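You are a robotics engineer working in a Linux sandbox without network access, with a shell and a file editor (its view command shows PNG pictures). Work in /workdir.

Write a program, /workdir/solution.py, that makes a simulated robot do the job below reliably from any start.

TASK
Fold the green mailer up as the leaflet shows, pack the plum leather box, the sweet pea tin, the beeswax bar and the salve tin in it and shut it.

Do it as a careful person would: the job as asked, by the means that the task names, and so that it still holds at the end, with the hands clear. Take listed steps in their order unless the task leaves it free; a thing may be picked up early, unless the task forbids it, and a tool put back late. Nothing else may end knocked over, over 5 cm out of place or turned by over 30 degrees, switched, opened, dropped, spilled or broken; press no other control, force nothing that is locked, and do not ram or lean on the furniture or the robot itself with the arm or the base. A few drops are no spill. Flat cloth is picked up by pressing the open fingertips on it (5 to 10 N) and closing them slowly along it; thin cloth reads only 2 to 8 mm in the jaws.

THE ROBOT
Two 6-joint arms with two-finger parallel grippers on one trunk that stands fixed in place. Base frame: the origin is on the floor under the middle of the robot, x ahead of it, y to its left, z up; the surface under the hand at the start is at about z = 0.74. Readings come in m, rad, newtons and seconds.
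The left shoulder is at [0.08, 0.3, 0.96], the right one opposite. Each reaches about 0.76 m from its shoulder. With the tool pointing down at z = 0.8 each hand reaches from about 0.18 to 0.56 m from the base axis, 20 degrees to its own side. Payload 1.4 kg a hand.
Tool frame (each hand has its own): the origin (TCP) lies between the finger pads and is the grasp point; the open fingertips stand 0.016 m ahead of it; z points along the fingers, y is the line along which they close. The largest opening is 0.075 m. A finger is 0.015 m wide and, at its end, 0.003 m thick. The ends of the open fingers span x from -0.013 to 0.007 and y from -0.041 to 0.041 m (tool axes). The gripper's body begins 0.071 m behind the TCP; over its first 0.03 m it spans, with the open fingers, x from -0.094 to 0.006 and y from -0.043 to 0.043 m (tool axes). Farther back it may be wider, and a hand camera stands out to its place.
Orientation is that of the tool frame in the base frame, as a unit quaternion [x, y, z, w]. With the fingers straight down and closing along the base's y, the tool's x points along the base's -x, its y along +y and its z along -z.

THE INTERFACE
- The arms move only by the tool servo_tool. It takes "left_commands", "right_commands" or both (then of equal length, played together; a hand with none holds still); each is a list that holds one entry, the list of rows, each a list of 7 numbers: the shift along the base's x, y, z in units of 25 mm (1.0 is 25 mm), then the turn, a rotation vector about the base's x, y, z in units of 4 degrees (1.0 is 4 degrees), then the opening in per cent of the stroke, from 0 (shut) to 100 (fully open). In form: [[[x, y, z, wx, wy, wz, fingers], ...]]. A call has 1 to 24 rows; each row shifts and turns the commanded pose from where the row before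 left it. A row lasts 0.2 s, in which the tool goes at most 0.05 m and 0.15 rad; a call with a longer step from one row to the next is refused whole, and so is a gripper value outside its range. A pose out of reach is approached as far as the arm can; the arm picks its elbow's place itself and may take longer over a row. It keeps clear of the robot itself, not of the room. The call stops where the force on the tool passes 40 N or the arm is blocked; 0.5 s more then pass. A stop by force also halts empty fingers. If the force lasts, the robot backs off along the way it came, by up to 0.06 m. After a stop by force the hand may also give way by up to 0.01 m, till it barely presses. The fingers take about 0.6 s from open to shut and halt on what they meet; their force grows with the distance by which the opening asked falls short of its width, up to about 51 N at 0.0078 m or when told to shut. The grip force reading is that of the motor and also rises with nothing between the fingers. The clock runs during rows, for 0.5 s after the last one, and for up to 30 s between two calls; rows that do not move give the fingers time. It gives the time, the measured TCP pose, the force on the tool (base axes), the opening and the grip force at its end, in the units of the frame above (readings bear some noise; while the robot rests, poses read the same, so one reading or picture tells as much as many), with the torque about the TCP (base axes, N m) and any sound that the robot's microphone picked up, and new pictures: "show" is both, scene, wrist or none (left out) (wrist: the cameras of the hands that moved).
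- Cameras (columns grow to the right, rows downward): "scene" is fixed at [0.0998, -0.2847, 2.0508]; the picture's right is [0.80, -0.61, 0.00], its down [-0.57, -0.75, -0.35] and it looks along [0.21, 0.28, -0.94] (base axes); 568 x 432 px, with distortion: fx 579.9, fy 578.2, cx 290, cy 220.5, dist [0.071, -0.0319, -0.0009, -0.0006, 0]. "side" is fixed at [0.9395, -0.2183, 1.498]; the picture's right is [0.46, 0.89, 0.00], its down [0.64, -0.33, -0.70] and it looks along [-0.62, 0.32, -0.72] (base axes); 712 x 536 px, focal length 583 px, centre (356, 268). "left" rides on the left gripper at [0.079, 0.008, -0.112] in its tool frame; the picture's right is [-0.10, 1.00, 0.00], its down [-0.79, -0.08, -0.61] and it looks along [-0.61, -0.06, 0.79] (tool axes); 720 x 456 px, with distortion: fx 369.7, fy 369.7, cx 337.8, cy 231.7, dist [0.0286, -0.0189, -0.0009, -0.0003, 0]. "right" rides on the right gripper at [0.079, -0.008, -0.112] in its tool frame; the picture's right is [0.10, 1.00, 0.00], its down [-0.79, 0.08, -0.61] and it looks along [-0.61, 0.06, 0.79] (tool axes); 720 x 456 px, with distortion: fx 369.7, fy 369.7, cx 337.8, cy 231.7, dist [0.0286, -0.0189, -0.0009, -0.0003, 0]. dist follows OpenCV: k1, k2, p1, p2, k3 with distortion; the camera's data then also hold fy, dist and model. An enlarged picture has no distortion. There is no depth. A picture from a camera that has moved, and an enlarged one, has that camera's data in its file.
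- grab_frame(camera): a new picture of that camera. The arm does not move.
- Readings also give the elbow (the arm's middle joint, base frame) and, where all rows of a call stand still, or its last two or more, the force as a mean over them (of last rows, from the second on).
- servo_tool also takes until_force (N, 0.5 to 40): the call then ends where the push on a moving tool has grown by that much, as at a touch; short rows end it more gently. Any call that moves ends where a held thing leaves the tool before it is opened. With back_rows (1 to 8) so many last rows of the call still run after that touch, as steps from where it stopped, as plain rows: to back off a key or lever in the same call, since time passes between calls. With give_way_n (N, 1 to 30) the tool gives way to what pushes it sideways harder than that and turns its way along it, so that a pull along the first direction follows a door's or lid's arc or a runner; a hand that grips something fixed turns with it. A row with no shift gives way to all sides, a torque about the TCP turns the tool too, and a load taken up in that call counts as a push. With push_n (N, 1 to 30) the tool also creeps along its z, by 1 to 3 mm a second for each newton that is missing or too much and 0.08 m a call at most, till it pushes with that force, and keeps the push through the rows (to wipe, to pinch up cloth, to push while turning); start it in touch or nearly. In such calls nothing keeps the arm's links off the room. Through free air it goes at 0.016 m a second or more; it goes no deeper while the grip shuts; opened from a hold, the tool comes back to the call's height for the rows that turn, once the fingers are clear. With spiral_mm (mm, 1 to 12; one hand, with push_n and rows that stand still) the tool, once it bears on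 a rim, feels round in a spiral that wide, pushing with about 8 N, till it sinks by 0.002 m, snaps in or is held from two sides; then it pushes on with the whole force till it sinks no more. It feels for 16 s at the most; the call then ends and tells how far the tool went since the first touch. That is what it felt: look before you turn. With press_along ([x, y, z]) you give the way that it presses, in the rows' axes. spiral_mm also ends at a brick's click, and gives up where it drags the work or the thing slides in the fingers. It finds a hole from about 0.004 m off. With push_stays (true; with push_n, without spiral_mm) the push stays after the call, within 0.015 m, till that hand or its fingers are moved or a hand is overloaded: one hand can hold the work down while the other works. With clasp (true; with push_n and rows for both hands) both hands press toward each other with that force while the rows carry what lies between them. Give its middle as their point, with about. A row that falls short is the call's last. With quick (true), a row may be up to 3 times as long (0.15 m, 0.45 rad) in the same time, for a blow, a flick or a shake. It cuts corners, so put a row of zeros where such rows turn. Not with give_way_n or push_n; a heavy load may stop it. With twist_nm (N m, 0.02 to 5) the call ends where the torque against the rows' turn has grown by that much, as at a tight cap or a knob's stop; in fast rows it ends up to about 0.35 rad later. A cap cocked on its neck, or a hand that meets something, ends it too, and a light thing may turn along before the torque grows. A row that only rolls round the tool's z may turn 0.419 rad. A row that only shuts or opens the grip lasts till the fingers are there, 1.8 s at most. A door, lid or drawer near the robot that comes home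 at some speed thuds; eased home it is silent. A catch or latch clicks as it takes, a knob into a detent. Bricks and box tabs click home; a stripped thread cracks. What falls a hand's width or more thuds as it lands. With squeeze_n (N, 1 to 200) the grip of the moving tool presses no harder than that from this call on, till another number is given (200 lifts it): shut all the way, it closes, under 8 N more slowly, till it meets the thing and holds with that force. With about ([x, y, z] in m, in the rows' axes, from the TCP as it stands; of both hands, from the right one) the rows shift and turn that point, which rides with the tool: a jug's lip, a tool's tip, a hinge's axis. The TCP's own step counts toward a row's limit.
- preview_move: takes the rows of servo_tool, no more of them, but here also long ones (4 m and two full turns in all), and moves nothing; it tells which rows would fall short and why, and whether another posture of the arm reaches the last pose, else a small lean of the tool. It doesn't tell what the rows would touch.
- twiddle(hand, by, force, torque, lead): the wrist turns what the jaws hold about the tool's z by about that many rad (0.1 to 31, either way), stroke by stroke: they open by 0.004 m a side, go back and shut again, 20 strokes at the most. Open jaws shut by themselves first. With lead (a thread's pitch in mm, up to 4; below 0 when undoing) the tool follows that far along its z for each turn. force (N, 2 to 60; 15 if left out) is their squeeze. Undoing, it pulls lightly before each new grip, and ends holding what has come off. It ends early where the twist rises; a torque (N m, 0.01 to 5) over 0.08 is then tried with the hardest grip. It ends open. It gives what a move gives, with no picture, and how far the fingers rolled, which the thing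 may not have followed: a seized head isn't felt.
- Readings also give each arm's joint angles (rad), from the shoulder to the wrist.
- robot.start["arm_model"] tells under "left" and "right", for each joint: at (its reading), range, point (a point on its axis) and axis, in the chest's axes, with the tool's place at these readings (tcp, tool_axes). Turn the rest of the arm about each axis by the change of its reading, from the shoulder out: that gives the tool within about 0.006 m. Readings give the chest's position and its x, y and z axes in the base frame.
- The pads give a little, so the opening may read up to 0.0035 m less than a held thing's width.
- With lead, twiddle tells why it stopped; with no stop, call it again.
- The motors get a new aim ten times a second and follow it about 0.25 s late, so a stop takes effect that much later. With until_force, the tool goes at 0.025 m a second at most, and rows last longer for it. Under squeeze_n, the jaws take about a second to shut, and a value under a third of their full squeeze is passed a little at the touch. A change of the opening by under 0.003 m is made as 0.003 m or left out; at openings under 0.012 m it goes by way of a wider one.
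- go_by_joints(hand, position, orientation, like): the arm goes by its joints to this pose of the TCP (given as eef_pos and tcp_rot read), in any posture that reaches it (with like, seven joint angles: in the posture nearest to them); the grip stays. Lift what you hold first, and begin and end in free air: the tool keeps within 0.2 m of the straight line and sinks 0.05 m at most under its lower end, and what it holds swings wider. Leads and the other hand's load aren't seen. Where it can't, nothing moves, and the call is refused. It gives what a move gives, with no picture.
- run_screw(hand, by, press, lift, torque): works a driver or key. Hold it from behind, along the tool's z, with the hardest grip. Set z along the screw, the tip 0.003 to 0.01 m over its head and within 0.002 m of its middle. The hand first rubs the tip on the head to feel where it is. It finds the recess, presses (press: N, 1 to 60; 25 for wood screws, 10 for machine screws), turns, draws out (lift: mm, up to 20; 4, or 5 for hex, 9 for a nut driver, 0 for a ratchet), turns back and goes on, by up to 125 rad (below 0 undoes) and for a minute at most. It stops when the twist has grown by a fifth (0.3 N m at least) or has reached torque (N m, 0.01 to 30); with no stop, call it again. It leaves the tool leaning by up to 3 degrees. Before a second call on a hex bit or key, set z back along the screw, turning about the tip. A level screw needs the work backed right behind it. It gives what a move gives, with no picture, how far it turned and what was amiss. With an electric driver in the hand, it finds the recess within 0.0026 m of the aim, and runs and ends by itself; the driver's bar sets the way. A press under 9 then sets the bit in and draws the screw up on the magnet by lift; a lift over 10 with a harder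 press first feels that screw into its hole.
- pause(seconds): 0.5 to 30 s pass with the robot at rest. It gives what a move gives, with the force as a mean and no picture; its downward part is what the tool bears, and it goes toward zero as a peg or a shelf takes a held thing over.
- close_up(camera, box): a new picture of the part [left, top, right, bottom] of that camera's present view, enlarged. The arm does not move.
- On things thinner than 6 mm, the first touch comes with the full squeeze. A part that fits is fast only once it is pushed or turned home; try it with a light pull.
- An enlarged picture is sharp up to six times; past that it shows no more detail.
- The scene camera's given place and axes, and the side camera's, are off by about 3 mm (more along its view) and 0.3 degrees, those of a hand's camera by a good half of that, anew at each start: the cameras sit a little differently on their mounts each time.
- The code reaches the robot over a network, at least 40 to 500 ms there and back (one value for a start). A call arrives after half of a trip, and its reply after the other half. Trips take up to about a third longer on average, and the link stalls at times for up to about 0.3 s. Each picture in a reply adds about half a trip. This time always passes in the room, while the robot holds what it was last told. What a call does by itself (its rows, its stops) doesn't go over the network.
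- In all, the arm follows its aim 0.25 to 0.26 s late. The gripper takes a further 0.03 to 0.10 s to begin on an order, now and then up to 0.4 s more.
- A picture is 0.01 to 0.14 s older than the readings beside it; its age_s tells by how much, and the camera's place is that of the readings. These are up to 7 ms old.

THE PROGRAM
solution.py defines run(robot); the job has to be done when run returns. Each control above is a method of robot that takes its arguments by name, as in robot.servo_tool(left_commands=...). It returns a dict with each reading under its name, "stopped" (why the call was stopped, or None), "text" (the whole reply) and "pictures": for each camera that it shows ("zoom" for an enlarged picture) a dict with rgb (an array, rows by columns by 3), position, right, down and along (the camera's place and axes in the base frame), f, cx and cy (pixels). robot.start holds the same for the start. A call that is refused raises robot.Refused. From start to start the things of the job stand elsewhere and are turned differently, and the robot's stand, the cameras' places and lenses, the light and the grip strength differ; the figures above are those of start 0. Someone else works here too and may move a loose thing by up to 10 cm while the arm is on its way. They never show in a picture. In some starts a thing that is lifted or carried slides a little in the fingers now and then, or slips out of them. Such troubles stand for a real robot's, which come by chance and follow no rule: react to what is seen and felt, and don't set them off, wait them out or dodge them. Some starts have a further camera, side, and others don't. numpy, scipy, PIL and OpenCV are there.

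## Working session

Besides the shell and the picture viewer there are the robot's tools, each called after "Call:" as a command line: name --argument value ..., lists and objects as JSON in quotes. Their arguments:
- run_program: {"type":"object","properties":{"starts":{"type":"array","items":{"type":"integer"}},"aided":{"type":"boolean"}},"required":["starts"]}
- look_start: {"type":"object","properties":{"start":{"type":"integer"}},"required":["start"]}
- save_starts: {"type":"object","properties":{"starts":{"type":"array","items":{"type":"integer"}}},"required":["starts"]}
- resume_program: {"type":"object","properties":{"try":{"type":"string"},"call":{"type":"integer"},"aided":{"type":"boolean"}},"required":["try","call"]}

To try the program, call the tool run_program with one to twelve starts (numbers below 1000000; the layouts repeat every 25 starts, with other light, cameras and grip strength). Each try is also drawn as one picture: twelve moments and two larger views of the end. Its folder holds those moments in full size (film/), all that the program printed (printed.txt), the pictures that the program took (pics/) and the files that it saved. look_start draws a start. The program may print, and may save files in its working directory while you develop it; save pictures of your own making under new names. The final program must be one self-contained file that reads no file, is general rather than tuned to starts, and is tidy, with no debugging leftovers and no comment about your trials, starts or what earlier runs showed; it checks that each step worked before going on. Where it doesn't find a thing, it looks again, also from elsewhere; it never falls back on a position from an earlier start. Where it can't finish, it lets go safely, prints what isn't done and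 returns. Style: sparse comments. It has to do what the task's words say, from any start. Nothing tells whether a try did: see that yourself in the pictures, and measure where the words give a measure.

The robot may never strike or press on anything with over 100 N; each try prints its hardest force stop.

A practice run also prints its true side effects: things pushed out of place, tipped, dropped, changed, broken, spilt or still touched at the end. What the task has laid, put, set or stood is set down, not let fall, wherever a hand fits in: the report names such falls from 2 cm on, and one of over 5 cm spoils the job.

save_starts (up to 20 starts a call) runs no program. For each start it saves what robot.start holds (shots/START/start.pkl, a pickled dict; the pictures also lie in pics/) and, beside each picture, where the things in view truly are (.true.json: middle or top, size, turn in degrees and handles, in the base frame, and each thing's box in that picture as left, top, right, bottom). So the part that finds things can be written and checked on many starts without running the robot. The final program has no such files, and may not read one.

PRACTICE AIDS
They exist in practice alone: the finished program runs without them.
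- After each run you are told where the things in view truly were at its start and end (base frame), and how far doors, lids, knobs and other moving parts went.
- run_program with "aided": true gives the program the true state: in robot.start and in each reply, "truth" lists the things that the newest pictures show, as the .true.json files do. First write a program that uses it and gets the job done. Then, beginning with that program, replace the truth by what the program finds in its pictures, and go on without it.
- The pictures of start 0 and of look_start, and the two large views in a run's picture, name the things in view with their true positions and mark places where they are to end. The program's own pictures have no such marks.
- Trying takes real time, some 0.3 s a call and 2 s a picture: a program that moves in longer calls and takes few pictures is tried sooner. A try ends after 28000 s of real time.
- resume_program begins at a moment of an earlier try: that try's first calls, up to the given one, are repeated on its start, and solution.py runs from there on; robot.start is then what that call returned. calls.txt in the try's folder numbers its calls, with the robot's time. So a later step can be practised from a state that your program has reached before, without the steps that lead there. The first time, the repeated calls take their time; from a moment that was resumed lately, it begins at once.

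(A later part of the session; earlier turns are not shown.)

```bash
cd /workdir; cat src/e_motion.py; cat src/x_base.py; cat exp.py
```

```text
FLEX, BACKLASH = mm(1.3, 1.3, 1.3, 9, 14, 10), mm(2.7, 0.7, 0, 2.2, 1.8, 1.8)
FRICTION, FRICTION_RISE = mm(6.3, 9.5, 1, 9, 9, 9), mm(1.5, 1.6, 3.5, 6, 9, 6)
WRIST_LAG = np.array([0, 0, 0, 0.8, 0.8, 0.8])


def loads(hand, q, push, contact=TIP):
    """Torque on each joint from the arm's weight and from the fingertips' push."""
    T, points, axes = joint_frames(hand, q)
    masses = ((1.4, points[1:3].mean(0), 2), (1.0, points[2:4].mean(0), 3), (0.45, points[4], 4), (0.9, apply(T, (-0.03, 0, -0.09)), 6))
    weight = sum(9.81 * mass * np.cross(centre - points, axes)[:, 2] * (np.arange(6) < joints) for mass, centre, joints in masses)
    return weight - give(hand, q, push, contact) * STIFFNESS


def slack(load, way):
    """How far each link stands from where its motor reads."""
    return FLEX * load + BACKLASH * np.clip(4 * load - way * np.maximum(1 - np.abs(4 * load), 0), -1, 1)


class Aim:
    """A wanted true tool pose, with the jaws' opening and the force that the fingertips are to exert."""

    def __init__(self, T, gap=None, push=(0, 0, 0), rows=0.01):
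        self.T, self.gap, self.push, self.rows = T, gap, np.array(push, float), rows


class Arm:
    """Turns wanted poses into commands that allow for the joints' offsets, friction and softness."""

    contact = TIP

    def __init__(self, hand, reading, belief):
        self.hand, self.belief = hand, belief
        self.read(reading)
        self.restart(STROKE)

    def read(self, reading):
        self.q = np.delete(reading[self.hand + '_joint angles'], 2)
        self.gap = reading[self.hand + '_finger_gap']
        self.force = np.array(reading[self.hand + '_ft_force'])

    def restart(self, gap):
        self.way, self.trim, self.push = np.zeros(6), np.zeros(6), np.zeros(3)
        self.wanted, self.path = self.q, self.links
        self.sent, self.aim = joint_frames(self.hand, self.q)[0], Aim(self.T, gap)

    @property
    def links(self):
        return self.q + slack(loads(self.hand, self.q, self.push, self.contact), self.way)

    @property
    def T(self):
        return self.belief.tool(self.hand, self.links)

    def command(self, aim):
        """The joint angles that are wanted, and those to be asked for."""
        free = self.belief.joints(self.hand, aim.T)
        q = np.clip(free, Q_MIN + 0.02, Q_MAX - 0.02)
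        if np.any(q != free):
            aim = Aim(self.belief.tool(self.hand, q), aim.gap, aim.push)
        moved, load = q - self.path, loads(self.hand, q, aim.push, self.contact)
        self.way = np.clip(self.way + moved / 0.002, -1, 1)
        self.trim = self.trim * np.exp(-np.abs(moved) / 0.03)
        self.path, self.wanted, self.aim, self.push = q, q - slack(load, self.way), aim, aim.push
        return q, self.wanted + self.way * (FRICTION + FRICTION_RISE * np.abs(load)) + self.trim + give(self.hand, q, aim.push, self.contact)

    def correct(self):
        """Lean on each joint that has stuck short of its place."""
        miss = self.wanted - self.q
        off = np.abs(miss) > np.array([1.5, 1.5, 1.5, 3, 3, 8]) / 1000
        turned = off & (np.sign(miss) != self.way)
        self.trim = np.where(turned, 0, self.trim + off * np.clip(miss, -0.012, 0.012))
        self.way = np.where(off, np.sign(miss), self.way)

    def follow(self, aims):
        """The poses to ask for, with a lead for the wrist, which lags behind the other joints."""
        first = self.path
        path, asked = (np.array(part) for part in zip(*map(self.command, aims)))
        path = np.vstack([first, path, path[-1]])
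        asked += WRIST_LAG * (path[2:] - path[:-2]) / 2
        return joint_frames(self.hand, np.clip(asked, Q_MIN + 0.01, Q_MAX - 0.01))[0]

    def rows_to(self, T, gap, n):
        rows, self.sent = [row(self.sent, T, gap, n)] * n, T
        return rows


def row(A, B, gap, parts=1):
    shift, turn = (B[:3, 3] - A[:3, 3]) / 0.025, deg(rotvec(B[:3, :3] @ A[:3, :3].T)) / 4
    return [float(v) for v in (*shift / parts, *turn / parts, np.clip(100 * gap / STROKE, 0, 100))]


def spread(last, path, step, turn):
    """One aim a row along a list of aims, at an even pace."""
    aims = [last]
    for aim in path:
        aims.append(Aim(aim.T, aims[-1].gap if aim.gap is None else aim.gap, aim.push, aim.rows))
    lengths = [max(d / step, a / turn, np.linalg.norm(A.push - B.push) / 8, B.rows)
               for A, B in zip(aims, aims[1:]) for d, a in [distance(A.T, B.T)]]
    marks = np.r_[0, np.cumsum(lengths)]

    def at(share):
        k = min(np.searchsorted(marks, share * marks[-1] - 1e-9), len(lengths))
        A, B, t = aims[k - 1], aims[k], (share * marks[-1] - marks[k - 1]) / lengths[k - 1]
        return Aim(between(A.T, B.T, t), A.gap + t * (B.gap - A.gap), A.push + t * (B.push - A.push))

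    return marks[-1], at


class Rig:
    def __init__(self, robot):
        self.robot, self.belief, self.clicks = robot, Belief(), 0
        self.arms = {hand: Arm(hand, robot.start, self.belief) for hand in HANDS}

    def call(self, control, **arguments):
        reply = getattr(self.robot, control)(**arguments)
        self.clicks += ''.join(re.findall('heard:.*', reply['text'])).count('click')
        if 'left_joint angles' in reply:
            for arm in self.arms.values():
                arm.read(reply)
        return reply

    def move(self, paths, step=0.025, turn=0.11, rest=0, carrying=False, **options):
        """Take the hands together along their lists of aims."""
        saved = {hand: dict(vars(arm)) for hand, arm in self.arms.items()}
        paths = {hand: spread(self.arms[hand].aim, path, step, turn) for hand, path in paths.items()}
        count = int(np.ceil(max(length for length, _ in paths.values())))
        aims = {hand: [at(min(k / count, 1)) for k in range(1, count + rest + 2)] for hand, (_, at) in paths.items()}
        asked = {hand: self.arms[hand].follow(aims[hand]) for hand in paths}
        rows, sent, gaps = self.cut_up(asked, {hand: [aim.gap for aim in aims[hand]] for hand in paths})
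        if not self.allowed(sent, saved):
            for hand, arm in self.arms.items():
                vars(arm).update(saved[hand])
            raise TooNear('the arms would come too near each other')
        done = 0
        while done < len(sent['left']):
            reply = self.call('servo_tool', **{hand + '_commands': [r[done:done + 24]] for hand, r in rows.items()}, **options)
            if not carrying and 'left the tool' in (reply['stopped'] or ''):
                done = min(done + int(re.search(r'\d+', reply['stopped'])[0]), len(sent['left']) - 1)
                self.resume(paths)
                for hand in paths:
                    self.arms[hand].sent = joint_frames(hand, self.arms[hand].q)[0]
                rows, sent, gaps = self.cut_up({hand: sent[hand][done:] for hand in paths}, {hand: gaps[hand][done:] for hand in paths})
                done = 0
            elif reply['stopped'] or 'out of reach' in reply['text']:
                for hand in paths:
                    self.realign(hand)
                if reply['stopped']:
                    self.resume(paths)
                raise Stopped(f"a hand was held up ({reply['stopped'] or 'out of reach'})")
            else:
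                done += 24

    def cut_up(self, asked, gaps):
        """Rows that are short enough, with the poses and openings that they lead to."""
        rows, sent, openings = {hand: [] for hand in asked}, {hand: [] for hand in HANDS}, {hand: [] for hand in asked}
        for k in range(max(map(len, asked.values()))):
            n = int(np.ceil(max(max(d / 0.049, a / 0.148, 1) for hand in asked for d, a in [distance(self.arms[hand].sent, asked[hand][k])])))
            for hand in asked:
                rows[hand] += self.arms[hand].rows_to(asked[hand][k], gaps[hand][k], n)
                openings[hand] += [gaps[hand][k]] * n
            for hand, arm in self.arms.items():
                sent[hand] += [arm.sent] * n
        return rows, {hand: np.array(poses) for hand, poses in sent.items()}, openings

    def allowed(self, sent, saved):
        """Where the way is tight, ask the robot whether it would follow it."""
        balls = {hand: body(hand, solve_joints(hand, poses), self.arms[hand].aim.gap, COARSE) for hand, poses in sent.items()}
        room = apart(*balls.values())
        for X, radii in balls.values():
            room = np.minimum(room, stand_room(X, radii))
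        tight = [k for k in np.argsort(room)[:8] if room[k] < 0.022]
        if not tight:
            return True
        rows = {}
        for hand, poses in sent.items():
            picked = [saved[hand]['sent'], *poses[sorted({*tight, *range(0, max(tight), len(poses) // 15 + 1)})]]
            rows[hand + '_commands'] = [[row(A, B, self.arms[hand].aim.gap) for A, B in zip(picked, picked[1:])]]
        return 'fall short' not in self.call('preview_move', **rows)['text']

    def realign(self, hand):
        """Make the place where a hand has stopped its commanded one."""
        arm = self.arms[hand]
        T = joint_frames(hand, arm.q)[0]
        with suppress(self.robot.Refused):
            self.call('go_by_joints', hand=hand, position=T[:3, 3].tolist(), orientation=Rot.from_matrix(T[:3, :3]).as_quat().tolist())
        arm.restart(arm.aim.gap)
        arm.sent = T

    def resume(self, moved):
        """A stop also ends the press of the hand that stood still; let it press again."""
        for hand in set(HANDS) - set(moved):
            aim = self.arms[hand].aim
            self.realign(hand)
            if aim.push.any():
                self.move({hand: [Aim(aim.T, aim.gap, aim.push, 3)]})

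    def settle(self, hands, within=0.002, tries=2):
        for _ in range(tries):
            late = [hand for hand in hands if distance(self.arms[hand].T, self.arms[hand].aim.T)[0] > within]
            if not late:
                return
            for hand in late:
                self.arms[hand].correct()
            self.move({hand: [self.arms[hand].aim] for hand in late})


import pickle, os, time, traceback
np.set_printoptions(suppress=True, precision=3, linewidth=200)
LOG = open('log.txt', 'w')
def log(*a):
    print(*a, file=LOG, flush=True)
SHORT = lambda k: k.replace('left ', 'L').replace('right ', 'R').replace(' wall', '').replace('wall ', '').replace('lid wing', 'wing').replace('front ear', 'fe').replace('back ear', 'be').replace('lid tuck', 'tuck').replace(' flap', '')
LONG = {SHORT(n): n for n in FOLDS}
ITEM_NAMES = ('plum leather box', 'sweet pea tin', 'beeswax bar', 'salve tin')
def tool(down, across):
    z = unit(down); x = unit(np.asarray(across, float) - z * (z @ across))
    return np.c_[x, np.cross(z, x), z]
class _P(pickle.Pickler):
    def persistent_id(s, o):
        if isinstance(o, type) and globals().get(o.__name__) is o: return o.__name__
class _U(pickle.Unpickler):
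    def persistent_load(s, n): return globals()[n]
class X(Job):
    cheat = False; fresh = (); limit = 1200
    def __init__(s, robot):
        s.n = 0; s.fing = {}; s.ang = {}; s.data = []; s.t = 0; s.trueM = None; s.true = {}; s.seen = set()
        super().__init__(robot)
        s.note(robot.start); log('wall clock', time.strftime('%X'))
    def note(s, r):
        for t in r.get('truth') or []:
            s.true[t['name']] = t
            if 'now' in t and t['name'].startswith('green'): s.ang[SHORT(t['name'][13:])] = t['now']; s.seen.add(SHORT(t['name'][13:]))
            if t['name'] == 'green mailer': s.trueM = pose(rot(EZ, rad(t['yaw'] + 90)), t['centre'][:2] + [.74]); s.tilt = t['tilt']; s.truez = t['centre'][2]
    def true_things(s):
        for n in ITEM_NAMES:
            if n in s.true: t = s.true[n]; s.things[n] = pose(rot(EZ, rad(t['yaw'])), t['centre']), np.array(t['size']) / 2
    def show_truth(s, tag, belief=True):
        if s.trueM is None:
            log('  ', tag, s.n, f'{s.t:.0f}s', s.belief['place'], ' '.join(f'{SHORT(k)}:{v:.0f}' for k, v in s.belief.angles.items() if abs(v) > .6)); return
        b = s.belief.angles
        log('  ', tag, s.n, f'{s.t:.0f}s', 'dM', (apply(inv(s.M), s.trueM[:3, 3])[:2] * 1000).round(1).tolist(), round(deg(rotvec(s.trueM[:3, :3] @ s.M[:3, :3].T))[2], 1), f'tilt{s.tilt}' if s.tilt else '',
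            ' '.join(f"{k}:{v:.0f}{'' if k in s.seen else '?'}" + (f'({b[LONG[k]]:.0f})' if k in LONG and abs(b[LONG[k]] - v) > 1.5 else '') for k, v in sorted(s.ang.items()) if abs(v) > .6 or k in LONG and abs(b[LONG[k]]) > 1.5))
        s.fresh, s.seen = s.seen, set()
    def adopt(s):
        s.belief.set('place', (*s.trueM[:2, 3], heading(s.trueM)), [1e-3, 1e-3, .01])
        for k, v in s.ang.items():
            if k in LONG and (k in s.fresh or not s.cheat): s.belief.set(LONG[k], rad(v), .01)
    def look(s, cameras=None, folds=()):
        views, count = super().look(cameras, folds)
        s.show_truth('LOOK ' + str(count.astype(int).tolist()))
        return views, count
    def item_error(s, name, T):
        t = s.true.get(name)
        if not t: return (T[:2, 3] * 1000).round().tolist()
        return ((T[:3, 3] - t['centre']) * 1000).round().astype(int).tolist() + [round((deg(heading(T)) - t['yaw'] + 90) % 180 - 90)]
    def announce(s, what):
        s.k = getattr(s, 'k', 0) + 1
        log('STEP', s.k, what, s.tries[what], 'place', s.belief['place'] * (1, 1, 57.3), s.holding, s.grip)
        s.tries[what] -= 1; s.checkpoint(f'{s.k:02d}'); s.tries[what] += 1
        if s.t > s.limit: raise SystemExit
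    def trouble(s, failure):
        log('TROUBLE', repr(failure), traceback.format_exc()[-500:] if not isinstance(failure, Failure) else '')
    def recover(s, failure):
        try: super().recover(failure)
        except Exception as e: log('TROUBLE in recover', traceback.format_exc()[-500:]); raise
    def report(s):
        if s.trueM is None: return
        s.zoom('side' if 'side' in s.fixed else 'scene', s.outline()); s.show_truth('MID')
        for h, a in s.arms.items():
            if np.abs(a.aim.push).max() > .5 and a.aim.push[2] > -10:
                d = solve_joints(h, a.sent) - a.q
                fr = FRICTION + FRICTION_RISE * np.abs(loads(h, a.q, a.push)); tau = STIFFNESS * (d - a.way * fr); J = np.array([give(h, a.q, e) * STIFFNESS for e in np.eye(3)]); w = 1 / (STIFFNESS * fr)
                F = np.linalg.lstsq(J.T * w[:, None], tau * w, rcond=None)[0]
                log('      force', h, (F @ s.M[:3, :3]).round(1), 'ff', (a.aim.push @ s.M[:3, :3]).round(1))
    M = property(lambda s: s.belief.M)
    def checkpoint(s, name):
        d = dict(s.__dict__); d.pop('robot'); d['data'] = []
        _P(open(f'ck_{name}.pkl', 'wb')).dump(d); log('CHECKPOINT', name, s.n, f't={s.t}', time.strftime('%X'), f'cpu {time.process_time():.0f}')
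    @classmethod
    def restore(c, robot, f):
        s = c.__new__(c); s.__dict__.update(_U(open('/workdir/runs/' + f, 'rb')).load()); s.robot = robot; s.n0 = s.n
        for k, v in dict(cargo={}, clicks=0, home=s.M, bounds=mm(280, 280, 440)).items(): s.__dict__.setdefault(k, v)
        s.belief.__dict__.setdefault('locked', set())
        return s
    def rewind(s, run, n):
        s.n = n; s.note(s.robot.start)
        for h, a in s.arms.items():
            a.read(s.robot.start)
            D = [d for d in pickle.load(open(f'/workdir/runs/{run}/data.pkl', 'rb')) if d['h'] == h and d['n'] <= n]
            if D:
                d = D[-1]; a.restart(d['rows'][-1][6] * STROKE / 100); a.way, a.push = d['way'], d['push']; a.path = a.links
                a.aim = Aim(a.T, a.aim.gap, a.push); a.sent = joint_frames(h, d['cmd'])[0]
    def call(s, control, **k):
        before = {h: a.q.copy() for h, a in s.arms.items()}
        s.n += 1
        r = super().call(control, **k); s.t = r.get('time', s.t); s.note(r)
        if control == 'servo_tool':
            extra = [l[:150] for l in r['text'].split('\n') if not l.startswith(('time', 'left_', 'right_', 'chest', 'left joints', 'right joints', 'truth', 'stopped')) and l]
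            log(s.n, f'{s.t:.0f}s', *[f"{h[0]} {s.tip(h).round().astype(int).tolist()} e{((a.T[:3,3]-a.aim.T[:3,3])@s.M[:3,:3]*1000).round(0).astype(int).tolist()} F{a.force.round().astype(int).tolist()} g{a.gap*1000:.0f}" for h, a in s.arms.items() if h + '_commands' in k], (r['stopped'] or '')[:90], extra or '')
            for h, a in s.arms.items():
                if h + '_commands' in k:
                    s.data.append(dict(n=s.n, h=h, q=a.q, before=before[h], cmd=solve_joints(h, a.sent), wanted=a.wanted, way=a.way, push=a.aim.push, rows=k[h + '_commands'][0], F=a.force))
            pickle.dump(s.data, open('data.pkl', 'wb'))
        return r
    def tip(s, h):
        return (apply(inv(s.M) @ s.arms[h].T, (0, s.fing.get(h, 0) * s.arms[h].gap / 2, .016)) * 1000).round(1)
    def at(s, p, R, f=0, gap=.075, push=(0, 0, 0)):
        a = Aim(s.M @ pose(R, np.array(p) / 1000 - R @ np.array([0, f * gap / 2, .016])), gap, s.M[:3, :3] @ push); a.f = f
        return a
    def go(s, left=None, right=None, settle=False, **k):
        P = {h: v if isinstance(v, list) else [v] for h, v in (('left', left), ('right', right)) if v is not None}
        for h, v in P.items():
            for a in v:
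                s.fing[h] = getattr(a, 'f', 0)
                if joint_room(solve_joints(h, a.T)) < .02: log('   TIGHT', h, solve_joints(h, a.T))
        r = s.move(P, **k)
        if settle: s.settle(P)
        return r
def guard(f):
    def run(robot):
        try: f(robot)
        except (Exception, SystemExit):
            log(traceback.format_exc()[-900:])
        log('END', time.strftime('%X'), f'cpu {time.process_time():.0f}')
    return run
@guard
def run(robot):
    x=X(robot); log('RESULT', x.work()); x.checkpoint('end'); x.report()
```

```bash
cd /workdir; cat src/h_lid.py; cat src/i_pack.py
```

```text
# Shutting: angles of the lid and the tuck, the tool's lean toward the robot, the push away from the robot and down.
LOWER = ((12, 68, -5, 0, 1.6), (28, 68, -8, 0, 1.8), (42, 68, -6, 0.5, 2))
TUCK_IN = ((47, 80, 0, 2, 2.4), (49, 96, 12, 3.5, 2.7), (51, 107, 18, 4.2, 2.8), (53, 114, 22, 4.2, 3), (66, 114, 28, 4, 2.8))
PRESS = ((72, 14), (82, 8))
LID_END, ON_TUCK = 0.2635, 0.048


class Lid(Work):
    """The strokes that fold the tuck and the wings and shut the lid."""

    def plan_tuck(self, hand, angle, lid):
        s, now = SIDE[hand], self.belief.angles
        states = [{'tuck': a, 'lid': np.interp(a, (max(40, now['tuck']), angle), (now['lid'], lid))} for a in steps(now['tuck'], angle, 13)]
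        frames = np.array([self.belief.poses(state)['tuck'] for state in states])
        options, strokes = list(product(range(20, 86, 5), (1, -1), (24, 34), (45, 66))), []
        for slant, sign, along, across in options:
            z = -np.cos(rad(slant)) * EX - s * np.sin(rad(slant)) * EY
            path = frames @ by_tip(facing(z, sign * np.cross(EZ, z)), LID_END * EX + mm(along, s * across, 1.4))
            strokes.append([shifted(path[0], -0.06 * path[0][:3, 2]), *path[[0, *range(len(path))]]])
        stations = [Station(self.room(hand), 0.044), Station(self.room(hand, None, ['tuck']), 0.044)]
        stations += [Station(self.room(hand, state, ['tuck']), 0.004) for state in states]
        best, worst = choose(hand, np.array(strokes), stations, [((slant - 50) / 20) ** 2 for slant, *_ in options])
        log('   tuck', hand, round(worst), options[best])
        if worst < TIGHT:
            entry, _, *path = strokes[best]
            plan = Plan(worst, hand, Aim(entry, 0.044), [Aim(T, 0) for T in path])
            plan.states = states
            return plan

    def fold_tuck(self, plan):
        """Pinch the tuck and turn it."""
        hand, (grip, *arc) = plan.hand, self.begin(plan)
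        self.move({hand: [Aim(shifted(grip.T, -0.045 * grip.T[:3, 2]), rows=2), Aim(grip.T)]}, 0.015)
        self.move({hand: [Aim(grip.T, 0.015), Aim(grip.T, 0, rows=3)]}, rest=1, squeeze_n=40)
        self.move({hand: arc}, 0.012, 0.11, rest=1)
        self.report()
        self.creased('tuck', plan.states[-1]['tuck'] - 5)
        back = [aim for aim, state in zip(arc, plan.states[1:]) if state['tuck'] > self.belief.angles['tuck'] - 7][::-1]
        T = back[-1].T
        self.move({hand: back + [Aim(T, 0.03, rows=4), Aim(shifted(T, -0.06 * T[:3, 2]))]}, 0.018, 0.13, squeeze_n=200)

    def plan_wing(self, hand):
        """One open finger swings the wing round, while the other passes behind the lid."""
        s, wing, now, gap = SIDE[hand], f'{hand} wing', self.belief.angles, 0.066
        angles = steps(min(now[wing], 90) - 1, 135, 14)
        states = [{wing: a, 'lid': now['lid'] + 8 * np.cos(rad(a)) * min((a - angles[0]) / 20, 1)} for a in angles]
        frames = [self.belief.poses(state)[wing] for state in states]
        points = [apply(frame, mm(192, s * 140, -3 * np.clip(np.cos(rad(a)) * 2, 0, 1))) for a, frame in zip(angles, frames)]
        points.insert(0, points[0] - 0.018 * frames[0][:3, 2])
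        lid, options, strokes = self.belief.poses()['lid'][:3, :3], list(product(range(20, 61, 8), (0, -12, 12, 24))), []
        for slant, swing in options:
            R = lid @ rot(EX, s * rad(swing)) @ facing(-np.sin(rad(slant)) * EX - s * np.cos(rad(slant)) * EY, EX)
            strokes.append([by_tip(R, point, TIP + (0.005, np.sign(R[:, 1] @ lid[:, 2]) * gap / 2, 0)) for point in points])
        pushes = [1.15 * crease(wing, a, angles[0]) / 0.044 * frame[:3, 2] for a, frame in zip(angles, frames)]
        stations = [Station(self.room(hand), gap)] + [Station(self.room(hand, state, [wing]), gap, push) for state, push in zip(states, pushes)]
        best, worst = choose(hand, np.array(strokes), stations, [((slant - 36) / 10) ** 2 + (swing / 8) ** 2 for slant, swing in options])
        log('   wing', hand, round(worst), options[best])
        if worst < TIGHT:
            entry, *path = strokes[best]
            return Plan(worst, hand, Aim(entry, gap), [Aim(T, gap, push) for T, push in zip(path, pushes)])

    def fold_wing(self, plan, gap):
        """Swing a wing round and squeeze it flat against the lid."""
        hand, path = plan.hand, self.begin(plan)
        self.move({hand: path[:1]}, 0.01)
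        self.move({hand: path[1:]}, 0.007)
        self.report()
        T = path[-1].T
        self.move({hand: [Aim(T, 0.03, path[-1].push, 3), Aim(T, gap, rows=2)]}, rest=2, squeeze_n=200)
        self.report()
        self.move({hand: [Aim(T, plan.entry.gap, rows=3), Aim(shifted(T, 0.06 * SIDE[hand] * self.belief.M[:3, 1]))]}, 0.018)
        self.creased(f'{hand} wing', 158)

    def plan_backstop(self, hand):
        """The shut fingers set on the table with their straight edge along the back wall."""
        s, gap, options = SIDE[hand], 0.006, list(product((45, 50, 55, 60), (30, 40, 50, 60), (1, 4)))
        poses = self.belief.M @ np.array([by_tip(rot(EZ, -s * rad(swing)) @ rot(EX, -s * rad(lean)) @ DOWN, mm(74, s * y, 4.7)) for lean, y, swing in options])
        strokes = np.stack([pose(p=self.belief.M[:3, :3] @ mm(22, s * 10, 25)) @ poses, poses], 1)
        stations = [Station(self.room(hand, alone=True), gap), Station(self.space(None, ['back', 'lid', 'floor', f'{hand} back ear', *SIDES[hand]]), gap, -CLAMP * EZ)]
        best, worst = choose(hand, strokes, stations, [((y - 30) / 10) ** 2 + swing / 2 for _, y, swing in options])
        log('   backstop', hand, round(worst), options[best])
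        if worst < TIGHT:
            return Plan(worst, hand, Aim(strokes[best, 0], gap), [Aim(poses[best], gap)])

    def backstop(self, plan):
        hand, (aim,) = plan.hand, self.begin(plan)
        out = self.belief.M[:3, 0]
        self.move({hand: [Aim(shifted(aim.T, 0.008 * (out + EZ)))]}, 0.012)
        self.settle([hand], 0.003)
        self.touch({hand: [Aim(shifted(aim.T, 0.003 * EZ)), Aim(aim.T, push=-2 * EZ, rows=2), Aim(aim.T, push=-CLAMP * EZ)]})
        self.hold(hand, 0.025 * (out + EZ), 'back')

    def shutting(self, slope):
        """Moments of shutting: fold angles, the point between the fingertips, the jaws' line and opening, the push.

        While the lid is high, the tool leans toward the robot by up to this slope more."""
        now, moments = self.belief.angles, []
        fallen = now['back'] - 90
        keys = [key for key in LOWER if key[0] > now['lid'] + fallen + 5] + [*TUCK_IN]
        for lid, tuck, lean, force, down in [(now['lid'] + fallen, now['tuck'], keys[0][2], 0, 1), *keys]:
            state, high = {'lid': lid - fallen, 'tuck': tuck}, np.interp(lid, (0, 44), (1, 0))
            frames, across = panel_poses(np.eye(4), {**now, **state}), rot(EY, -rad(lean + high * slope)) @ EX
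            tip, normal = apply(frames['tuck'], (LID_END + ON_TUCK) * EX), frames['lid'][:3, 2]
            gap = min(max((frames['lid'][:3, 3] - tip) @ normal / (across @ normal), 0.03) + 0.04 * high, 0.073)
            moments.append((state, tip + gap / 2 * across, across, gap, (force, 0, -down)))
        state, middle, across, gap, _ = moments[0]
        moments.insert(0, (state, middle + mm(-10, 0, 36), across, gap, (0, 0, 0)))
        for lid, lean in PRESS:
            state, across = {'lid': lid - fallen, 'tuck': 166 - 0.85 * lid}, rot(EY, -rad(lean)) @ EX
            tip = apply(panel_poses(np.eye(4), {**now, **state})['lid'], (LID_END - 0.04) * EX)
            moments.append((state, tip - 0.035 * across, across, 0.07, (0, 0, -3.5)))
        state, middle, across, gap, _ = moments[-1]
        return moments + [(state, middle + 0.09 * EZ, across, gap, (0, 0, 0))]

    def plan_shut(self, hand, slope):
        """One finger leads the lid down while the other bends the tuck in behind the front wall."""
        M, s, moments = self.belief.M, SIDE[hand], self.shutting(slope)
        options, strokes = list(product((-50, -35, -20, 0), (0, 10, 20, 30), (0, 10, 20), (1, -1))), []
        for y, first, last, sign in options:
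            rolls = np.interp([state['lid'] for state, *_ in moments], (0, 50), (first, last))
            strokes.append([M @ by_tip(rot(across, -s * rad(roll)) @ facing(np.cross(EY, across), sign * EY), middle + mm(0, s * y, 0),
                                       TIP + (0.006 * s * sign * min(roll / 8, 1), 0, 0)) for (_, middle, across, _, _), roll in zip(moments, rolls)])
        stations = [Station(self.room(hand, state, alone=True), gap, M[:3, :3] @ push) for state, _, _, gap, push in moments]
        wish = [((y + 35) / 10) ** 2 + (first / 15) ** 2 + (last / 8) ** 2 + (slope / 15) ** 2 for y, first, last, _ in options]
        best, worst = choose(hand, np.array(strokes), stations, wish)
        log('   shut', hand, slope, round(worst), options[best], [round(1000 * station.gap) for station in stations])
        if worst < TIGHT:
            entry, *path = (Aim(T, station.gap, station.push) for T, station in zip(strokes[best], stations))
            return Plan(worst + wish[best], hand, entry, path)

    def shut(self, plan):
        hand, (*path, off) = plan.hand, self.begin(plan)
        bending = len(path) - len(PRESS) - len(TUCK_IN) + 1
        self.move({hand: [Aim(shifted(path[0].T, 0.012 * EZ), path[0].gap)]}, 0.012)
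        for fold in ('lid', 'tuck'):
            self.belief.loosen(fold, rad(30))
        self.move({hand: path[:bending]}, 0.008, 0.06)
        self.report()
        self.insist(hand, path[bending:-len(PRESS)])
        self.move({hand: path[-len(PRESS):]}, 0.008, 0.06)
        self.report()
        self.lift(hand, off.T)

    def insist(self, hand, path):
        """Follow a path aim by aim, each time making up for what the hand has been pushed off it."""
        lead = np.zeros(3)
        for k, aim in enumerate(path + path[-1:] * 2):
            self.move({hand: [Aim(shifted(aim.T, lead), aim.gap, aim.push)]}, 0.006, 0.05)
            miss = (aim.T - self.arms[hand].T)[:3, 3]
            lead = np.clip(lead + 0.8 * miss, -0.02, 0.02)
            log('      lead', (lead @ self.belief.M[:3, :3] * 1000).round(1))
            self.report()
            if k >= len(path) - 1 and miss[2] > -0.005:
                return

    def lift(self, hand, off):
        """Ease a hand off the lid."""
        T = self.arms[hand].aim.T
        self.move({hand: [Aim(T, push=-2 * EZ, rows=2), Aim(between(T, off, 0.3), rows=4), Aim(off)]}, 0.012)

    def plan_press(self, hand):
        """The open fingertips on the front of the lid, once the tuck is in."""
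        lid, options = self.belief.poses()['lid'], list(product(HOLDING, (25, 0, 50)))
        points = [(apply(lid, mm(232, y * SIDE[hand], -45)), apply(self.belief.M, mm(-32, y * SIDE[hand], 71))) for _, y in options]
        strokes = np.array([[by_tip(self.belief.M[:3, :3] @ R, point) for point in pair] for (R, _), pair in zip(options, points)])
        stations = [Station(self.room(hand, alone=True), 0.03), Station(self.room(hand, None, PANELS, True), 0.03, -CLAMP * EZ)]
        best, worst = choose(hand, strokes, stations, [50 * (1 + R[2, 2]) + abs(y - 25) / 10 for R, y in options])
        if worst < TIGHT:
            return Plan(worst, hand, Aim(strokes[best, 0], 0.03), [Aim(T, 0.03) for T in strokes[best]])

    def press(self, plan, force):
        hand, (above, down) = plan.hand, self.begin(plan)
        self.move({hand: [Aim(between(above.T, down.T, 0.4))]}, 0.012)
        self.touch({hand: [Aim(down.T, push=-3 * EZ)]})
        self.move({hand: [Aim(down.T, push=-force * EZ, rows=4)]}, rest=2)
        self.report()
        self.lift(hand, above.T)


LATTICE = np.array(list(product(steps(-1, 1, 0.7), (-1, 0, 1), (-1, 1))))
LEANS = np.arange(0, 56, 5)
GRASPS = np.array([by_tip(rot(EY, -a) @ DOWN, mm(0, 0, -5 + 7 * np.cos(a) + 6 * np.sin(a)), mm(0, 0, 9)) for a in rad(LEANS)])
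CARRY = 14
SURE, LIKELY = 0.57, 0.47
BOX_PLACE = pose(p=(0.41, 0, TABLE_Z))
BUILT = {'floor': BOX_PLACE, **{name: 90 for name in FOLDS if 'lid' not in PANELS[name].chain}}
# What the blank sweeps when it is dragged, and where the fingers pry at it: middle x, half length, half width.
SWEPT, PRYING = ((0, 68, 250), (-100, 34, 167), (85, 18, 167)), ((0, 40, 270), (-96, 22, 195))


class Packer(Lid):
    """Finding the items, picking them up and setting them down."""

    def tiles(self):
        parts = [((x, y, TABLE_Z), (0.15, 0.2)) for x, y in product((0.32, 0.58), (0.32, -0.32))] + [((0.43, 0, TABLE_Z), (0.24, 0.13))]
        return [view for part in parts for view in self.zooms(*part)]

    def vantages(self):
        """Sets of views of the table, with the free hands in one place after another."""
        yield self.tiles()
        for x, y, turn in ((0.31, 0.3, 63), (0.42, 0.2, 0), (0.3, 0.42, 20), (0.4, 0.16, 100)):
            with suppress(Failure):
                self.arrange({hand: Aim(pose(rot(EZ, -s * rad(turn)) @ DOWN, (x, s * y, 0.96)), SPAN) for hand, s in SIDE.items() if not self.grips(hand)})
            yield [self.grab(hand) for hand in HANDS] + self.tiles()

    def seek(self, views=()):
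        """Search the table for the items whose places are not known."""
        best = {name: [(0, None)] for name in ITEMS if name not in self.things}
        for views in chain([views], self.vantages()):
            for name in [name for name in best if name not in self.things and views]:
                around = pose(p=(0.45, 0, TABLE_Z + ITEMS[name].half[2]))
                score, T = max((self.sighting(name, view, around, (0.3, 0.53)) for view in views), key=itemgetter(0))
                found = [(score, T)]
                if 0.3 < score < SURE + 0.05:
                    found += [self.sighting(name, view, T, 0.02) for view in self.zooms(T[:3, 3], 0.06)]
                log('   seek', name, [(round(float(score), 2), self.item_error(name, T)) for score, T in found])
                best[name] = [max(best[name] + found, key=itemgetter(0))]
                if best[name][0][0] > SURE:
                    self.record(name, best[name][0][1])
            if len(self.things) == len(ITEMS):
                return
        for name, ((score, T),) in best.items():
            if score > LIKELY:
                self.record(name, T)

    def crowding(self, points, goal):
        """How far these points lie from the blank's way to the goal, and from where the fingers will pry at it."""
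        places = [(between(self.belief.M, goal, share), SWEPT) for share in steps(0, 1, 0.25)] + [(goal, PRYING)]
        return np.min([box_distance(points, M @ pose(p=mm(x, 0, 0)), mm(*half, 200)) for M, zones in places for x, *half in zones], 0)

    def plan_carry(self, hand, name, targets, turns, swings=(0,)):
        """The best grasp with which an item gets to one of the targets: pairs of a pose, y along the jaws, and its drawback."""
        item, space = ITEMS[name], self.room(hand, None, [name], True)
        width = max(map(item.width, turns))

        def costs(gap, *poses):
            return sum(space.cost(hand, T.reshape(-1, 4, 4), min(gap, STROKE)).reshape(T.shape[:2]) for T in poses)

        options = list(product(turns, swings))
        picks = np.array([self.things[name][0] @ pose(rot(EZ, rad(turn + swing))) @ GRASPS for turn, swing in options])
        taking = costs(width + 0.022, picks, picks @ pose(p=-0.06 * EZ), pose(p=0.05 * EZ) @ picks) + [[(swing / 5) ** 2] for _, swing in options]
        places = np.array([T @ GRASPS for T, _ in targets])
        above = pose(p=0.095 * EZ - 0.03 * places[..., :3, 2] * (1, 1, 0)) @ places
        setting = costs(width + 0.008, places, above) + [[dislike] for _, dislike in targets]
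        total = taking[:, None] + setting + (LEANS / 30) ** 2 + np.abs(self.belief.links(hand, picks)[:, None] - self.belief.links(hand, above)).max(-1)
        i, j, lean = np.unravel_index(total.argmin(), total.shape)
        log('   carry', hand, name, round(total.min()), options[i], LEANS[lean], round(taking[i, lean]), round(setting[j, lean]), j)
        if total.min() < TIGHT:
            turn, swing = options[i]
            plan = Plan(total.min(), hand, Aim(picks[i, lean] @ pose(p=-0.06 * EZ), min(item.width(turn) + 0.024, STROKE)), [above[j, lean], places[j, lean]])
            plan.pick, plan.grasp = (pose(rot(EZ, rad(turn + a))) @ GRASPS[lean] for a in (swing, 0))
            plan.width, plan.boxed = item.width(turn), False
            return plan

    def plan_pack(self, hand, name):
        item, targets = ITEMS[name], []
        half = np.array([item.width(item.turns[0] + 90), item.width(item.turns[0]), 2 * item.half[2]]) / 2
        for swing, pitch, tilt in product((0, -7, 7), (0, -9, 9), (0, 5, 10) if abs(item.place[1]) > 0.03 else (0,)):
            R = rot(EX, np.sign(item.place[1]) * rad(tilt)) @ rot(EY, rad(pitch)) @ rot(EZ, rad(swing))
            targets.append((self.belief.M @ pose(R, item.place + (CARD + np.abs(R[2]) @ half) * EZ), (swing / 3) ** 2 + (pitch / 3) ** 2 + (tilt / 6) ** 2))
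        plan = self.plan_carry(hand, name, targets, item.turns, (0,) if item.round else (0, -8, 8))
        if plan:
            plan.boxed = True
        return plan

    def plan_fetch(self, hand, name, goal=None):
        """A way to bring an item to a free spot from which it can be packed: beside the box, or clear of the blank's way to a goal."""
        item, s = ITEMS[name], SIDE[hand]
        spots = np.array([(x, self.home[1] + s * y, TABLE_Z + item.half[2])
                          for x in steps(max(self.edge + 0.05, 0.28), 0.6, 0.02) for y in steps(0.08, 0.33 - 0.02 * s, 0.02)])
        room = np.min([box_distance(spots, *box) for box in self.space(None, [name]).boxes], 0)
        clear = box_distance(spots, self.belief.M, mm(100, 170, 200)) > 0 if goal is None else self.crowding(spots, goal) > 0.048
        spots = spots[clear & (room > 0.058)]
        if not len(spots):
            return None
        ready = np.concatenate([pose(rot(EZ, rad(turn)), spots) for turn in range(-60, 61, 30)])
        later, gap = self.room(hand, None if goal is None else BUILT, [name], True), min(item.width(item.turns[0]) + 0.022, STROKE)
        tight = sum(later.cost(hand, ready @ GRASPS[5] @ pose(p=-back * EZ), gap, 0.004) for back in (0, 0.06))
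        dislikes = np.minimum(tight, 200 if goal is None else 30) + (np.linalg.norm(ready[:, :2, 3] - (0.4, 0.27 * s), axis=1) / 0.05) ** 2
        plans = []
        for offsets in ((0,), (90, -90)):
            turns = [turn + offsets[0] for turn in item.turns]
            if item.width(turns[0]) < 0.065 and not (item.round and plans):
                targets = [(ready[k] @ pose(rot(EZ, rad(offset))), dislikes[k]) for k in np.argsort(dislikes)[:24:2] for offset in offsets]
                plans.append(self.plan_carry(hand, name, targets, turns, (0,) if item.round else (0, -9, 9, -18, 18)))
        return cheapest(plans, 0)

    def refind(self, name, hand):
        """Look for an item round its last place, from the hand that hovers there."""
        T, view = self.things[name][0], self.grab(hand)
        self.tries['see the ' + name] += 1
        if not (self.spot(name, chain([view], self.zooms(T[:3, 3], 0.15)), T, 0.13, LIKELY)
                or self.spot(name, [view], T, 0.008, 0.52 - 0.12 * self.tries['see the ' + name])):
            del self.things[name]
            raise Failure(f'the {name} is not where it was')
        shift, turn = distance(T, self.things[name][0])
        if shift > 0.014 or turn > rad(12) and not ITEMS[name].round:
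            raise Failure(f'the {name} has moved')

    def carry(self, plan, name):
        hand, arm, item = plan.hand, self.arms[plan.hand], ITEMS[name]
        self.alone(hand, plan.entry)
        self.refind(name, hand)
        T = self.things[name][0] @ plan.pick
        self.move({hand: [Aim(T @ pose(p=-0.028 * EZ))]}, 0.012)
        self.settle([hand], 0.003)
        self.move({hand: [Aim(T)]}, 0.008)
        self.move({hand: [Aim(T, 0)]}, rest=1, squeeze_n=CARRY)
        if abs(arm.gap + 0.001 - plan.width) > 0.005:
            self.move({hand: [Aim(T, plan.entry.gap, rows=3), Aim(T @ pose(p=-0.06 * EZ))]}, 0.015, squeeze_n=200)
            raise Failure(f'the grip missed the {name}')
        del self.things[name]
        self.dropped.add(name)
        before, (above, place) = self.belief.M, plan.path
        self.move({hand: [Aim(shifted(T, 0.01 * EZ), rows=2), Aim(shifted(T, 0.05 * EZ))]}, 0.015, carrying=True)
        self.cargo[hand] = apply(inv(plan.grasp), LATTICE * item.half)
        try:
            self.arrange({hand: Aim(above, 0)})
            if plan.boxed:
                self.glance(hand)
                above, place = (self.belief.M @ inv(before) @ T for T in plan.path)
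                if distance(above, plan.path[0])[0] > 0.012:
                    self.arrange({hand: Aim(above, 0)})
        except Failure:
            if arm.gap > plan.width - 0.008:
                self.arrange({hand: Aim(shifted(T, 0.05 * EZ), 0)})
                self.set_down(plan, name, shifted(T, 0.05 * EZ), T)
            raise
        self.set_down(plan, name, above, place)

    def set_down(self, plan, name, above, place):
        hand = plan.hand
        self.cargo.clear()
        self.move({hand: [Aim(between(above, place, 0.1), rows=2), Aim(between(above, place, 0.72))]}, 0.012, carrying=True)
        self.settle([hand], 0.0025)
        if self.arms[hand].gap < plan.width - 0.008:
            raise Failure(f'the {name} has slipped out')
        self.move({hand: [Aim(shifted(place, 0.004 * EZ)), Aim(place, push=-1.5 * EZ, rows=2)]}, 0.006)
        self.move({hand: [Aim(place, plan.width + 0.008, rows=3), Aim(place, rows=1), Aim(between(above, place, 0.7), rows=3), Aim(above)]}, 0.018, squeeze_n=200)
        T = place @ inv(plan.grasp)
        self.record(name, pose(rot(EZ, heading(T)), T[:3, 3]))
        self.dropped.discard(name)
```

```bash
cd /workdir; cat src/f_sight.py; cat dry.py; cat src/b_model.py | sed -n 1,90p
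```

```text
class Sight(Rig):
    """Keeps the belief up to date from pictures."""

    def __init__(self, robot):
        super().__init__(robot)
        self.things, self.packed, self.cargo, self.fixed, self.tables, self.dropped = {}, {}, {}, {}, {}, set()
        self.home, self.edge, self.bounds, self.tries = None, None, mm(245, 275, 440, 355), Counter()

    def view(self, camera, picture):
        view = View(camera, picture, self.arms.get(camera))
        self.belief.aim(view)
        balls = [body(hand, arm.links + self.belief[hand + ' joints'], arm.gap, FINE) for hand, arm in self.arms.items()]
        view.hide([(apply(self.belief.trunk, X[0]), radii) for X, radii in balls], list(self.things.values()))
        view.balance(self.tables.get(camera, TABLE_COLOUR))
        self.tables[camera] = view.table
        return view

    def grab(self, camera):
        return self.view(camera, self.call('grab_frame', camera=camera)['pictures'][camera])

    def zoom(self, camera, points):
        """An enlarged view of these points by a fixed camera."""
        whole = self.fixed[camera]
        uv, size = whole.project(points), np.array(whole.shape[::-1])
        half = np.clip((np.ptp(uv, axis=0) / size).max() + 0.06, 0.17, 1) * size / 2
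        middle = np.clip((uv.min(0) + uv.max(0)) / 2, half, size - half)
        box = [int(v) for v in (*(middle - half), *(middle + half))]
        return self.view(camera, self.call('close_up', camera=camera, box=box)['pictures']['zoom'])

    def outline(self):
        return np.concatenate([apply(T, PANELS[name].spots[::6]) for name, T in self.belief.poses().items()])

    def look(self, cameras=None, folds=()):
        """Refit the mailer to new pictures, after a search over the angles of the folds named; returns the pictures and how many edges fit."""
        views = [self.grab(camera) if camera in HANDS else self.zoom(camera, self.outline())
                 for camera in cameras or (*self.fixed, *HANDS)]
        tally = self.belief.refit(views, folds)
        for name, T in self.packed.items():
            self.things[name] = self.belief.M @ T, ITEMS[name].half
        return views, sum(tally.values())

    def glance(self, hand):
        """Look from one hand, or with all cameras if that doesn't show the mailer as expected."""
        saved = self.belief.x.copy(), self.belief.P.copy()
        if poor(self.look([hand])[1]):
            self.belief.x, self.belief.P = saved
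            self.look()

    def review(self, fold=None, *loose):
        """Look at what a stroke has done to this fold and may have done to others."""
        self.belief.loosen('place', (0.002, 0.002, 0.015))
        for name in loose:
            self.belief.loosen(name, rad(4))
        self.look(folds=[fold] if fold else [])

    def zooms(self, middle, span):
        return (self.zoom(camera, middle + CORNERS * (*np.broadcast_to(span, 2), 0.01)) for camera in self.fixed)

    def sighting(self, name, view, around, span):
        """The likeness and the pose of what looks most like an item, away from the others."""
        taken = [box for other, box in self.things.items() if other != name]
        return max((ITEMS[name].locate(view, around, span, flipped, taken) for flipped in {False, name in self.dropped}), key=lambda found: found[0])

    def record(self, name, T):
        """Note where an item is; it counts as packed if it lies in the box and leaves room for the wings and the tuck."""
        self.things[name] = T, ITEMS[name].half
        self.packed.pop(name, None)
        x, y, _ = apply(inv(self.belief.M) @ T, ITEMS[name].rim).T
        if self.belief.locked and x.min() > -0.062 and x.max() < 0.07 and np.abs(y).max() < 0.097:
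            self.packed[name] = inv(self.belief.M) @ T

    def spot(self, name, views, around, span, least):
        """Note an item's place from the first of these views that shows it."""
        for view in views:
            score, T = self.sighting(name, view, around, span)
            log('   spot', name, view.camera, round(float(score), 2), self.item_error(name, T))
            if score > least:
                self.record(name, T)
                return True
        return False
"""kinematic dry run of the job"""
import sys,glob,pickle,json,time,io,os
os.environ['OMP_NUM_THREADS']=os.environ['OPENBLAS_NUM_THREADS']='1'
from util import load,truth,Image
for _f in sorted(glob.glob('/workdir/src/[a-w]_*.py')): exec(compile(open(_f).read(),_f,'exec'))
exec(compile(open('/workdir/src/x_base.py').read().replace("open('log.txt', 'w')","sys.stdout"),'x_base','exec'))
_d=open('/workdir/dev.py').read(); exec(_d[_d.index('def true_M'):])
VERB=[0]
def log(*a):
    if VERB[0]: print(*a)
class Fake:
    class Refused(Exception): pass
    def __init__(s,st): s.start=pickle.load(open(f'/workdir/shots/{st}/start.pkl','rb'))
class Dry(X):
    noise=0; width=.04; hist=()
    def move(s,paths,step=.025,turn=.11,rest=0,**k):
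        P={h:spread(s.arms[h].aim,p,step,turn) for h,p in paths.items()}
        s.t+=.2*(np.ceil(max(l for l,_ in P.values()))+rest+1)+.8
        for h,(l,at) in P.items():
            a=s.arms[h]; was=a.aim.gap; a.aim=at(1); a.path=s.belief.joints(h,a.aim.T); a.push=a.aim.push; a.q=a.wanted=a.path-slack(loads(h,a.path,a.push),a.way); a.sent=joint_frames(h,a.q)[0]
            a.gap=a.aim.gap or (a.gap if was==0 else {SQUEEZE:.06,CARRY:s.width,35:.009,40:.002}.get(k.get('squeeze_n'),0))
            if k.get('squeeze_n')==6: s.clicks+=2; a.gap=.009
    def look(s,cameras=None,folds=()):
        s.t+=.4
        if s.noise and cameras is None: s.belief.x[s.belief.at['place']]+=s.rng.normal(0,s.noise,3)*(1,1,6)
        for name, T in s.packed.items(): s.things[name] = s.belief.M @ T, ITEMS[name].half
        return [],np.array([50.,50.])
    def carry(s,plan,name): s.width=plan.width; super().carry(plan,name)
    def report(s): pass
    def refind(s,*a): pass
    def watch_for_items(s,*a): pass
    def check_contents(s): s.arrange(PARKED); s.checked=True
    def settle(s,*a,**k): pass
    def checkpoint(s,n): pass
    def let_go(s):
        if s.grip in('front','ears') and not s.belief.locked and not s.handing: put(s,front=43)
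        super().let_go()
    handing=False
    def hold(s,*a):
        s.handing=True; super().hold(*a); s.handing=False
    def announce(s,what):
        log('STEP',what,round(s.t),s.belief['place']*(1,1,57.3),f'cpu {time.process_time():.0f}')
        s.hist+=(what,)
        if what==s.until: raise SystemExit
    until=None
    def trouble(s,f):
        s.hist+=('!! '+repr(f),); log(traceback.format_exc()[-600:] if not isinstance(f,Failure) else repr(f))
def mk(st=None,P=None,seed=0,**ang):
    w=Dry(Fake(16 if st is None else st)); M=true_M(st) if P is None else pose(rot(EZ,rad(P[2])),(P[0],P[1],.74))
    w.belief.set('place',(*M[:2,3],heading(M)),.001); w.rng=np.random.default_rng(seed)
    w.home=M[:3,3]; w.edge=w.outline()[:,0].min()-.015
    if st is not None:
        for n,t in truth(st).items():
            if n in ITEM_NAMES: w.things[n]=pose(rot(EZ,rad(t['yaw'])),t['centre']),np.array(t['size'])/2
    w.move({h:[PARKED[h]] for h in HANDS}); put(w,**ang); return w
def put(w,**ang):
    for k,v in ang.items(): w.belief.set(LONG.get(k,k),rad(v),.01)
def ck(f):
    return Dry.restore(None,f)
def pic(w,views=((180,50),(-90,25),(-35,30)),hands=None,state=None,size=.7,text=''):
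    H=hands or [(h,a.aim.T,a.aim.gap) for h,a in w.arms.items()]
    return [draw(w.belief.poses(state),H,w.M[:3,3]+.08*EZ,az=az+deg(heading(w.M)),el=el,size=size,boxes=list(w.things.values()),text=text) for az,el in views]
if __name__=='__main__':
    VERB[0]=int(sys.argv[2]) if len(sys.argv)>2 else 0
    for st in eval(sys.argv[1]):
        w=mk(st); w.noise=float(sys.argv[3]) if len(sys.argv)>3 else 0; c=time.process_time()
        if len(w.things)<4: print(st,'missing',set(ITEMS)-set(w.things)); w.packed={n:pose(p=ITEMS[n].place+.011*EZ) for n in ITEMS if n not in w.things}; w.things.update({n:(pose(p=(2,0,0)),ITEMS[n].half) for n in w.packed})
        so=sys.stdout
        r=w.work()
        print(st,r,f't={w.t:.0f} cpu={time.process_time()-c:.0f}',[h for k,h in enumerate(w.hist) if h.startswith(('!!','move')) or h in w.hist[:k]],flush=True)


# The blank, in its own frame: origin under the middle of the floor, x toward the lid, y to the left.
CARD = 0.0028


class Panel:
    def __init__(self, parent, point, axis, outline, holes=()):
        self.parent, self.axis, self.point = parent, np.array(axis, float), mm(*point, 500 * CARD)
        self.rings = [np.array(ring, float) / 1000 for ring in (outline, *holes)]
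        self.length = np.ptp(self.rings[0] @ self.axis[:2])
        hull = cv2.convexHull(np.array(outline, np.float32))[:, 0] / 1000
        sides = np.roll(hull, -1, 0) - hull
        self.walls = np.c_[sides[:, 1], -sides[:, 0]] / np.linalg.norm(sides, axis=1)[:, None]
        self.limits = (self.walls * hull).sum(1)
        spots, normals = [], []
        for k, ring in enumerate(self.rings):
            ahead = np.roll(ring, -1, 0)
            sense = np.sign((ring[:, 0] * ahead[:, 1] - ring[:, 1] * ahead[:, 0]).sum()) * (-1 if k else 1)
            for a, b in zip(ring, ahead):
                n = int(round(np.linalg.norm(b - a) / 0.005))
                for t in (np.arange(n) + 0.5) / max(n, 1):
                    spots.append([*(a + t * (b - a)), 0])
                    normals.append(sense * unit([b[1] - a[1], a[0] - b[0], 0]))
        self.spots, self.normals = np.array(spots), np.array(normals)
        self.corners = np.r_[np.c_[hull, 0 * hull[:, 0]], self.spots[::5]] + CARD / 2 * EZ

    def beyond(self, flat):
        return (self.walls @ flat.T - self.limits[:, None]).max(0)


def make_panels():
    def both(half):
        return half + [(x, -y) for x, y in half[::-1]]

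    def wide(half):
        return half + [(-x, y) for x, y in half[::-1]]

    slots = [[(a * 21.5, b * 98.8), (a * 49, b * 98.8), (a * 49, b * 104), (a * 21.5, b * 104)]
             for a in (1, -1) for b in (1, -1)]
    panels = {
        'floor': Panel(None, (0, 0), EZ, both([(-66.5, 108.2), (66.5, 108.2)]), slots),
        'front': Panel('floor', (-66.5, 0), EY, both(
            [(-123.3, 2), (-124.8, 5.6), (-128.4, 9.5), (-134, 11.3), (-134, 105), (-66.5, 105)])),
        'back': Panel('floor', (66.5, 0), -EY, both([(66.5, 105), (134.2, 105)])),
        'lid': Panel('back', (134.2, 0), -EY, both([(134.2, 97.5), (263.5, 97.5)])),
        'tuck': Panel('lid', (263.5, 0), -EY, both(
            [(263.5, 91.8), (302, 91.8), (311, 90.3), (317.7, 86.5), (323.3, 78.8), (325, 70)]))}
    ear = [(70, 104.8), (70, 162.5), (73.5, 166.6), (116, 166.6), (129, 142.5), (131.3, 104.8)]
    for hand, s in SIDE.items():
        for name, parent, at, outline in (
                ('front ear', 'front', 104.8, [(-x, y) for x, y in ear]),
                ('back ear', 'back', 104.8, ear),
                ('outer', 'floor', 108.2, wide([(68, 108.2), (68, 176.3)])),
                ('top', hand + ' outer', 176.3, wide([(64, 176.3), (64, 183.1)])),
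                ('inner', hand + ' top', 183.1, wide([(62.8, 183.1), (60.5, 248.3)])),
                ('wing', 'lid', 96, [(137, 96), (139, 106.5), (143, 115), (151, 126), (162.3, 136.3),
                                     (191.8, 155.2), (235.8, 155.2), (257.6, 96)])):
            panels[f'{hand} {name}'] = Panel(parent, (0, s * at), s * EX, [(x, s * y) for x, y in outline])
    for name, panel in panels.items():
        outside = (panel.spots + 0.0007 * panel.normals)[:, :2]
        panel.cut = np.all([other.beyond(outside) > 0 for other in panels.values() if other is not panel], 0)
        panel.chain = [] if panel.parent is None else panels[panel.parent].chain + [name]
    return panels


PANELS = make_panels()
FOLDS = [name for name in PANELS if name != 'floor']


def panel_poses(M, angles):
    """Pose of each panel, from the floor's pose and the fold angles in degrees."""
    poses = {'floor': M}
    for name in FOLDS:
        panel = PANELS[name]
        poses[name] = poses[panel.parent] @ hinge(panel.point, panel.axis, rad(angles.get(name, 0)))
    return poses


def first_hit(eye, targets, poses, skip=None):
    """How far along each ray (1 at its target) the first panel lies."""
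    nearest = np.full(len(targets), np.inf)
    for name, T in poses.items():
        if name != skip:
            start = (eye - T[:3, 3]) @ T[:3, :3]
            rays = (targets - eye) @ T[:3, :3]
            t = (np.clip(start[2], 0, CARD) - start[2]) / (rays[:, 2] + 1e-12)
            hit = (t > 0) & (PANELS[name].beyond(start[:2] + t[:, None] * rays[:, :2]) < 0)
            nearest[hit] = np.minimum(nearest[hit], t[hit])
    return nearest
```

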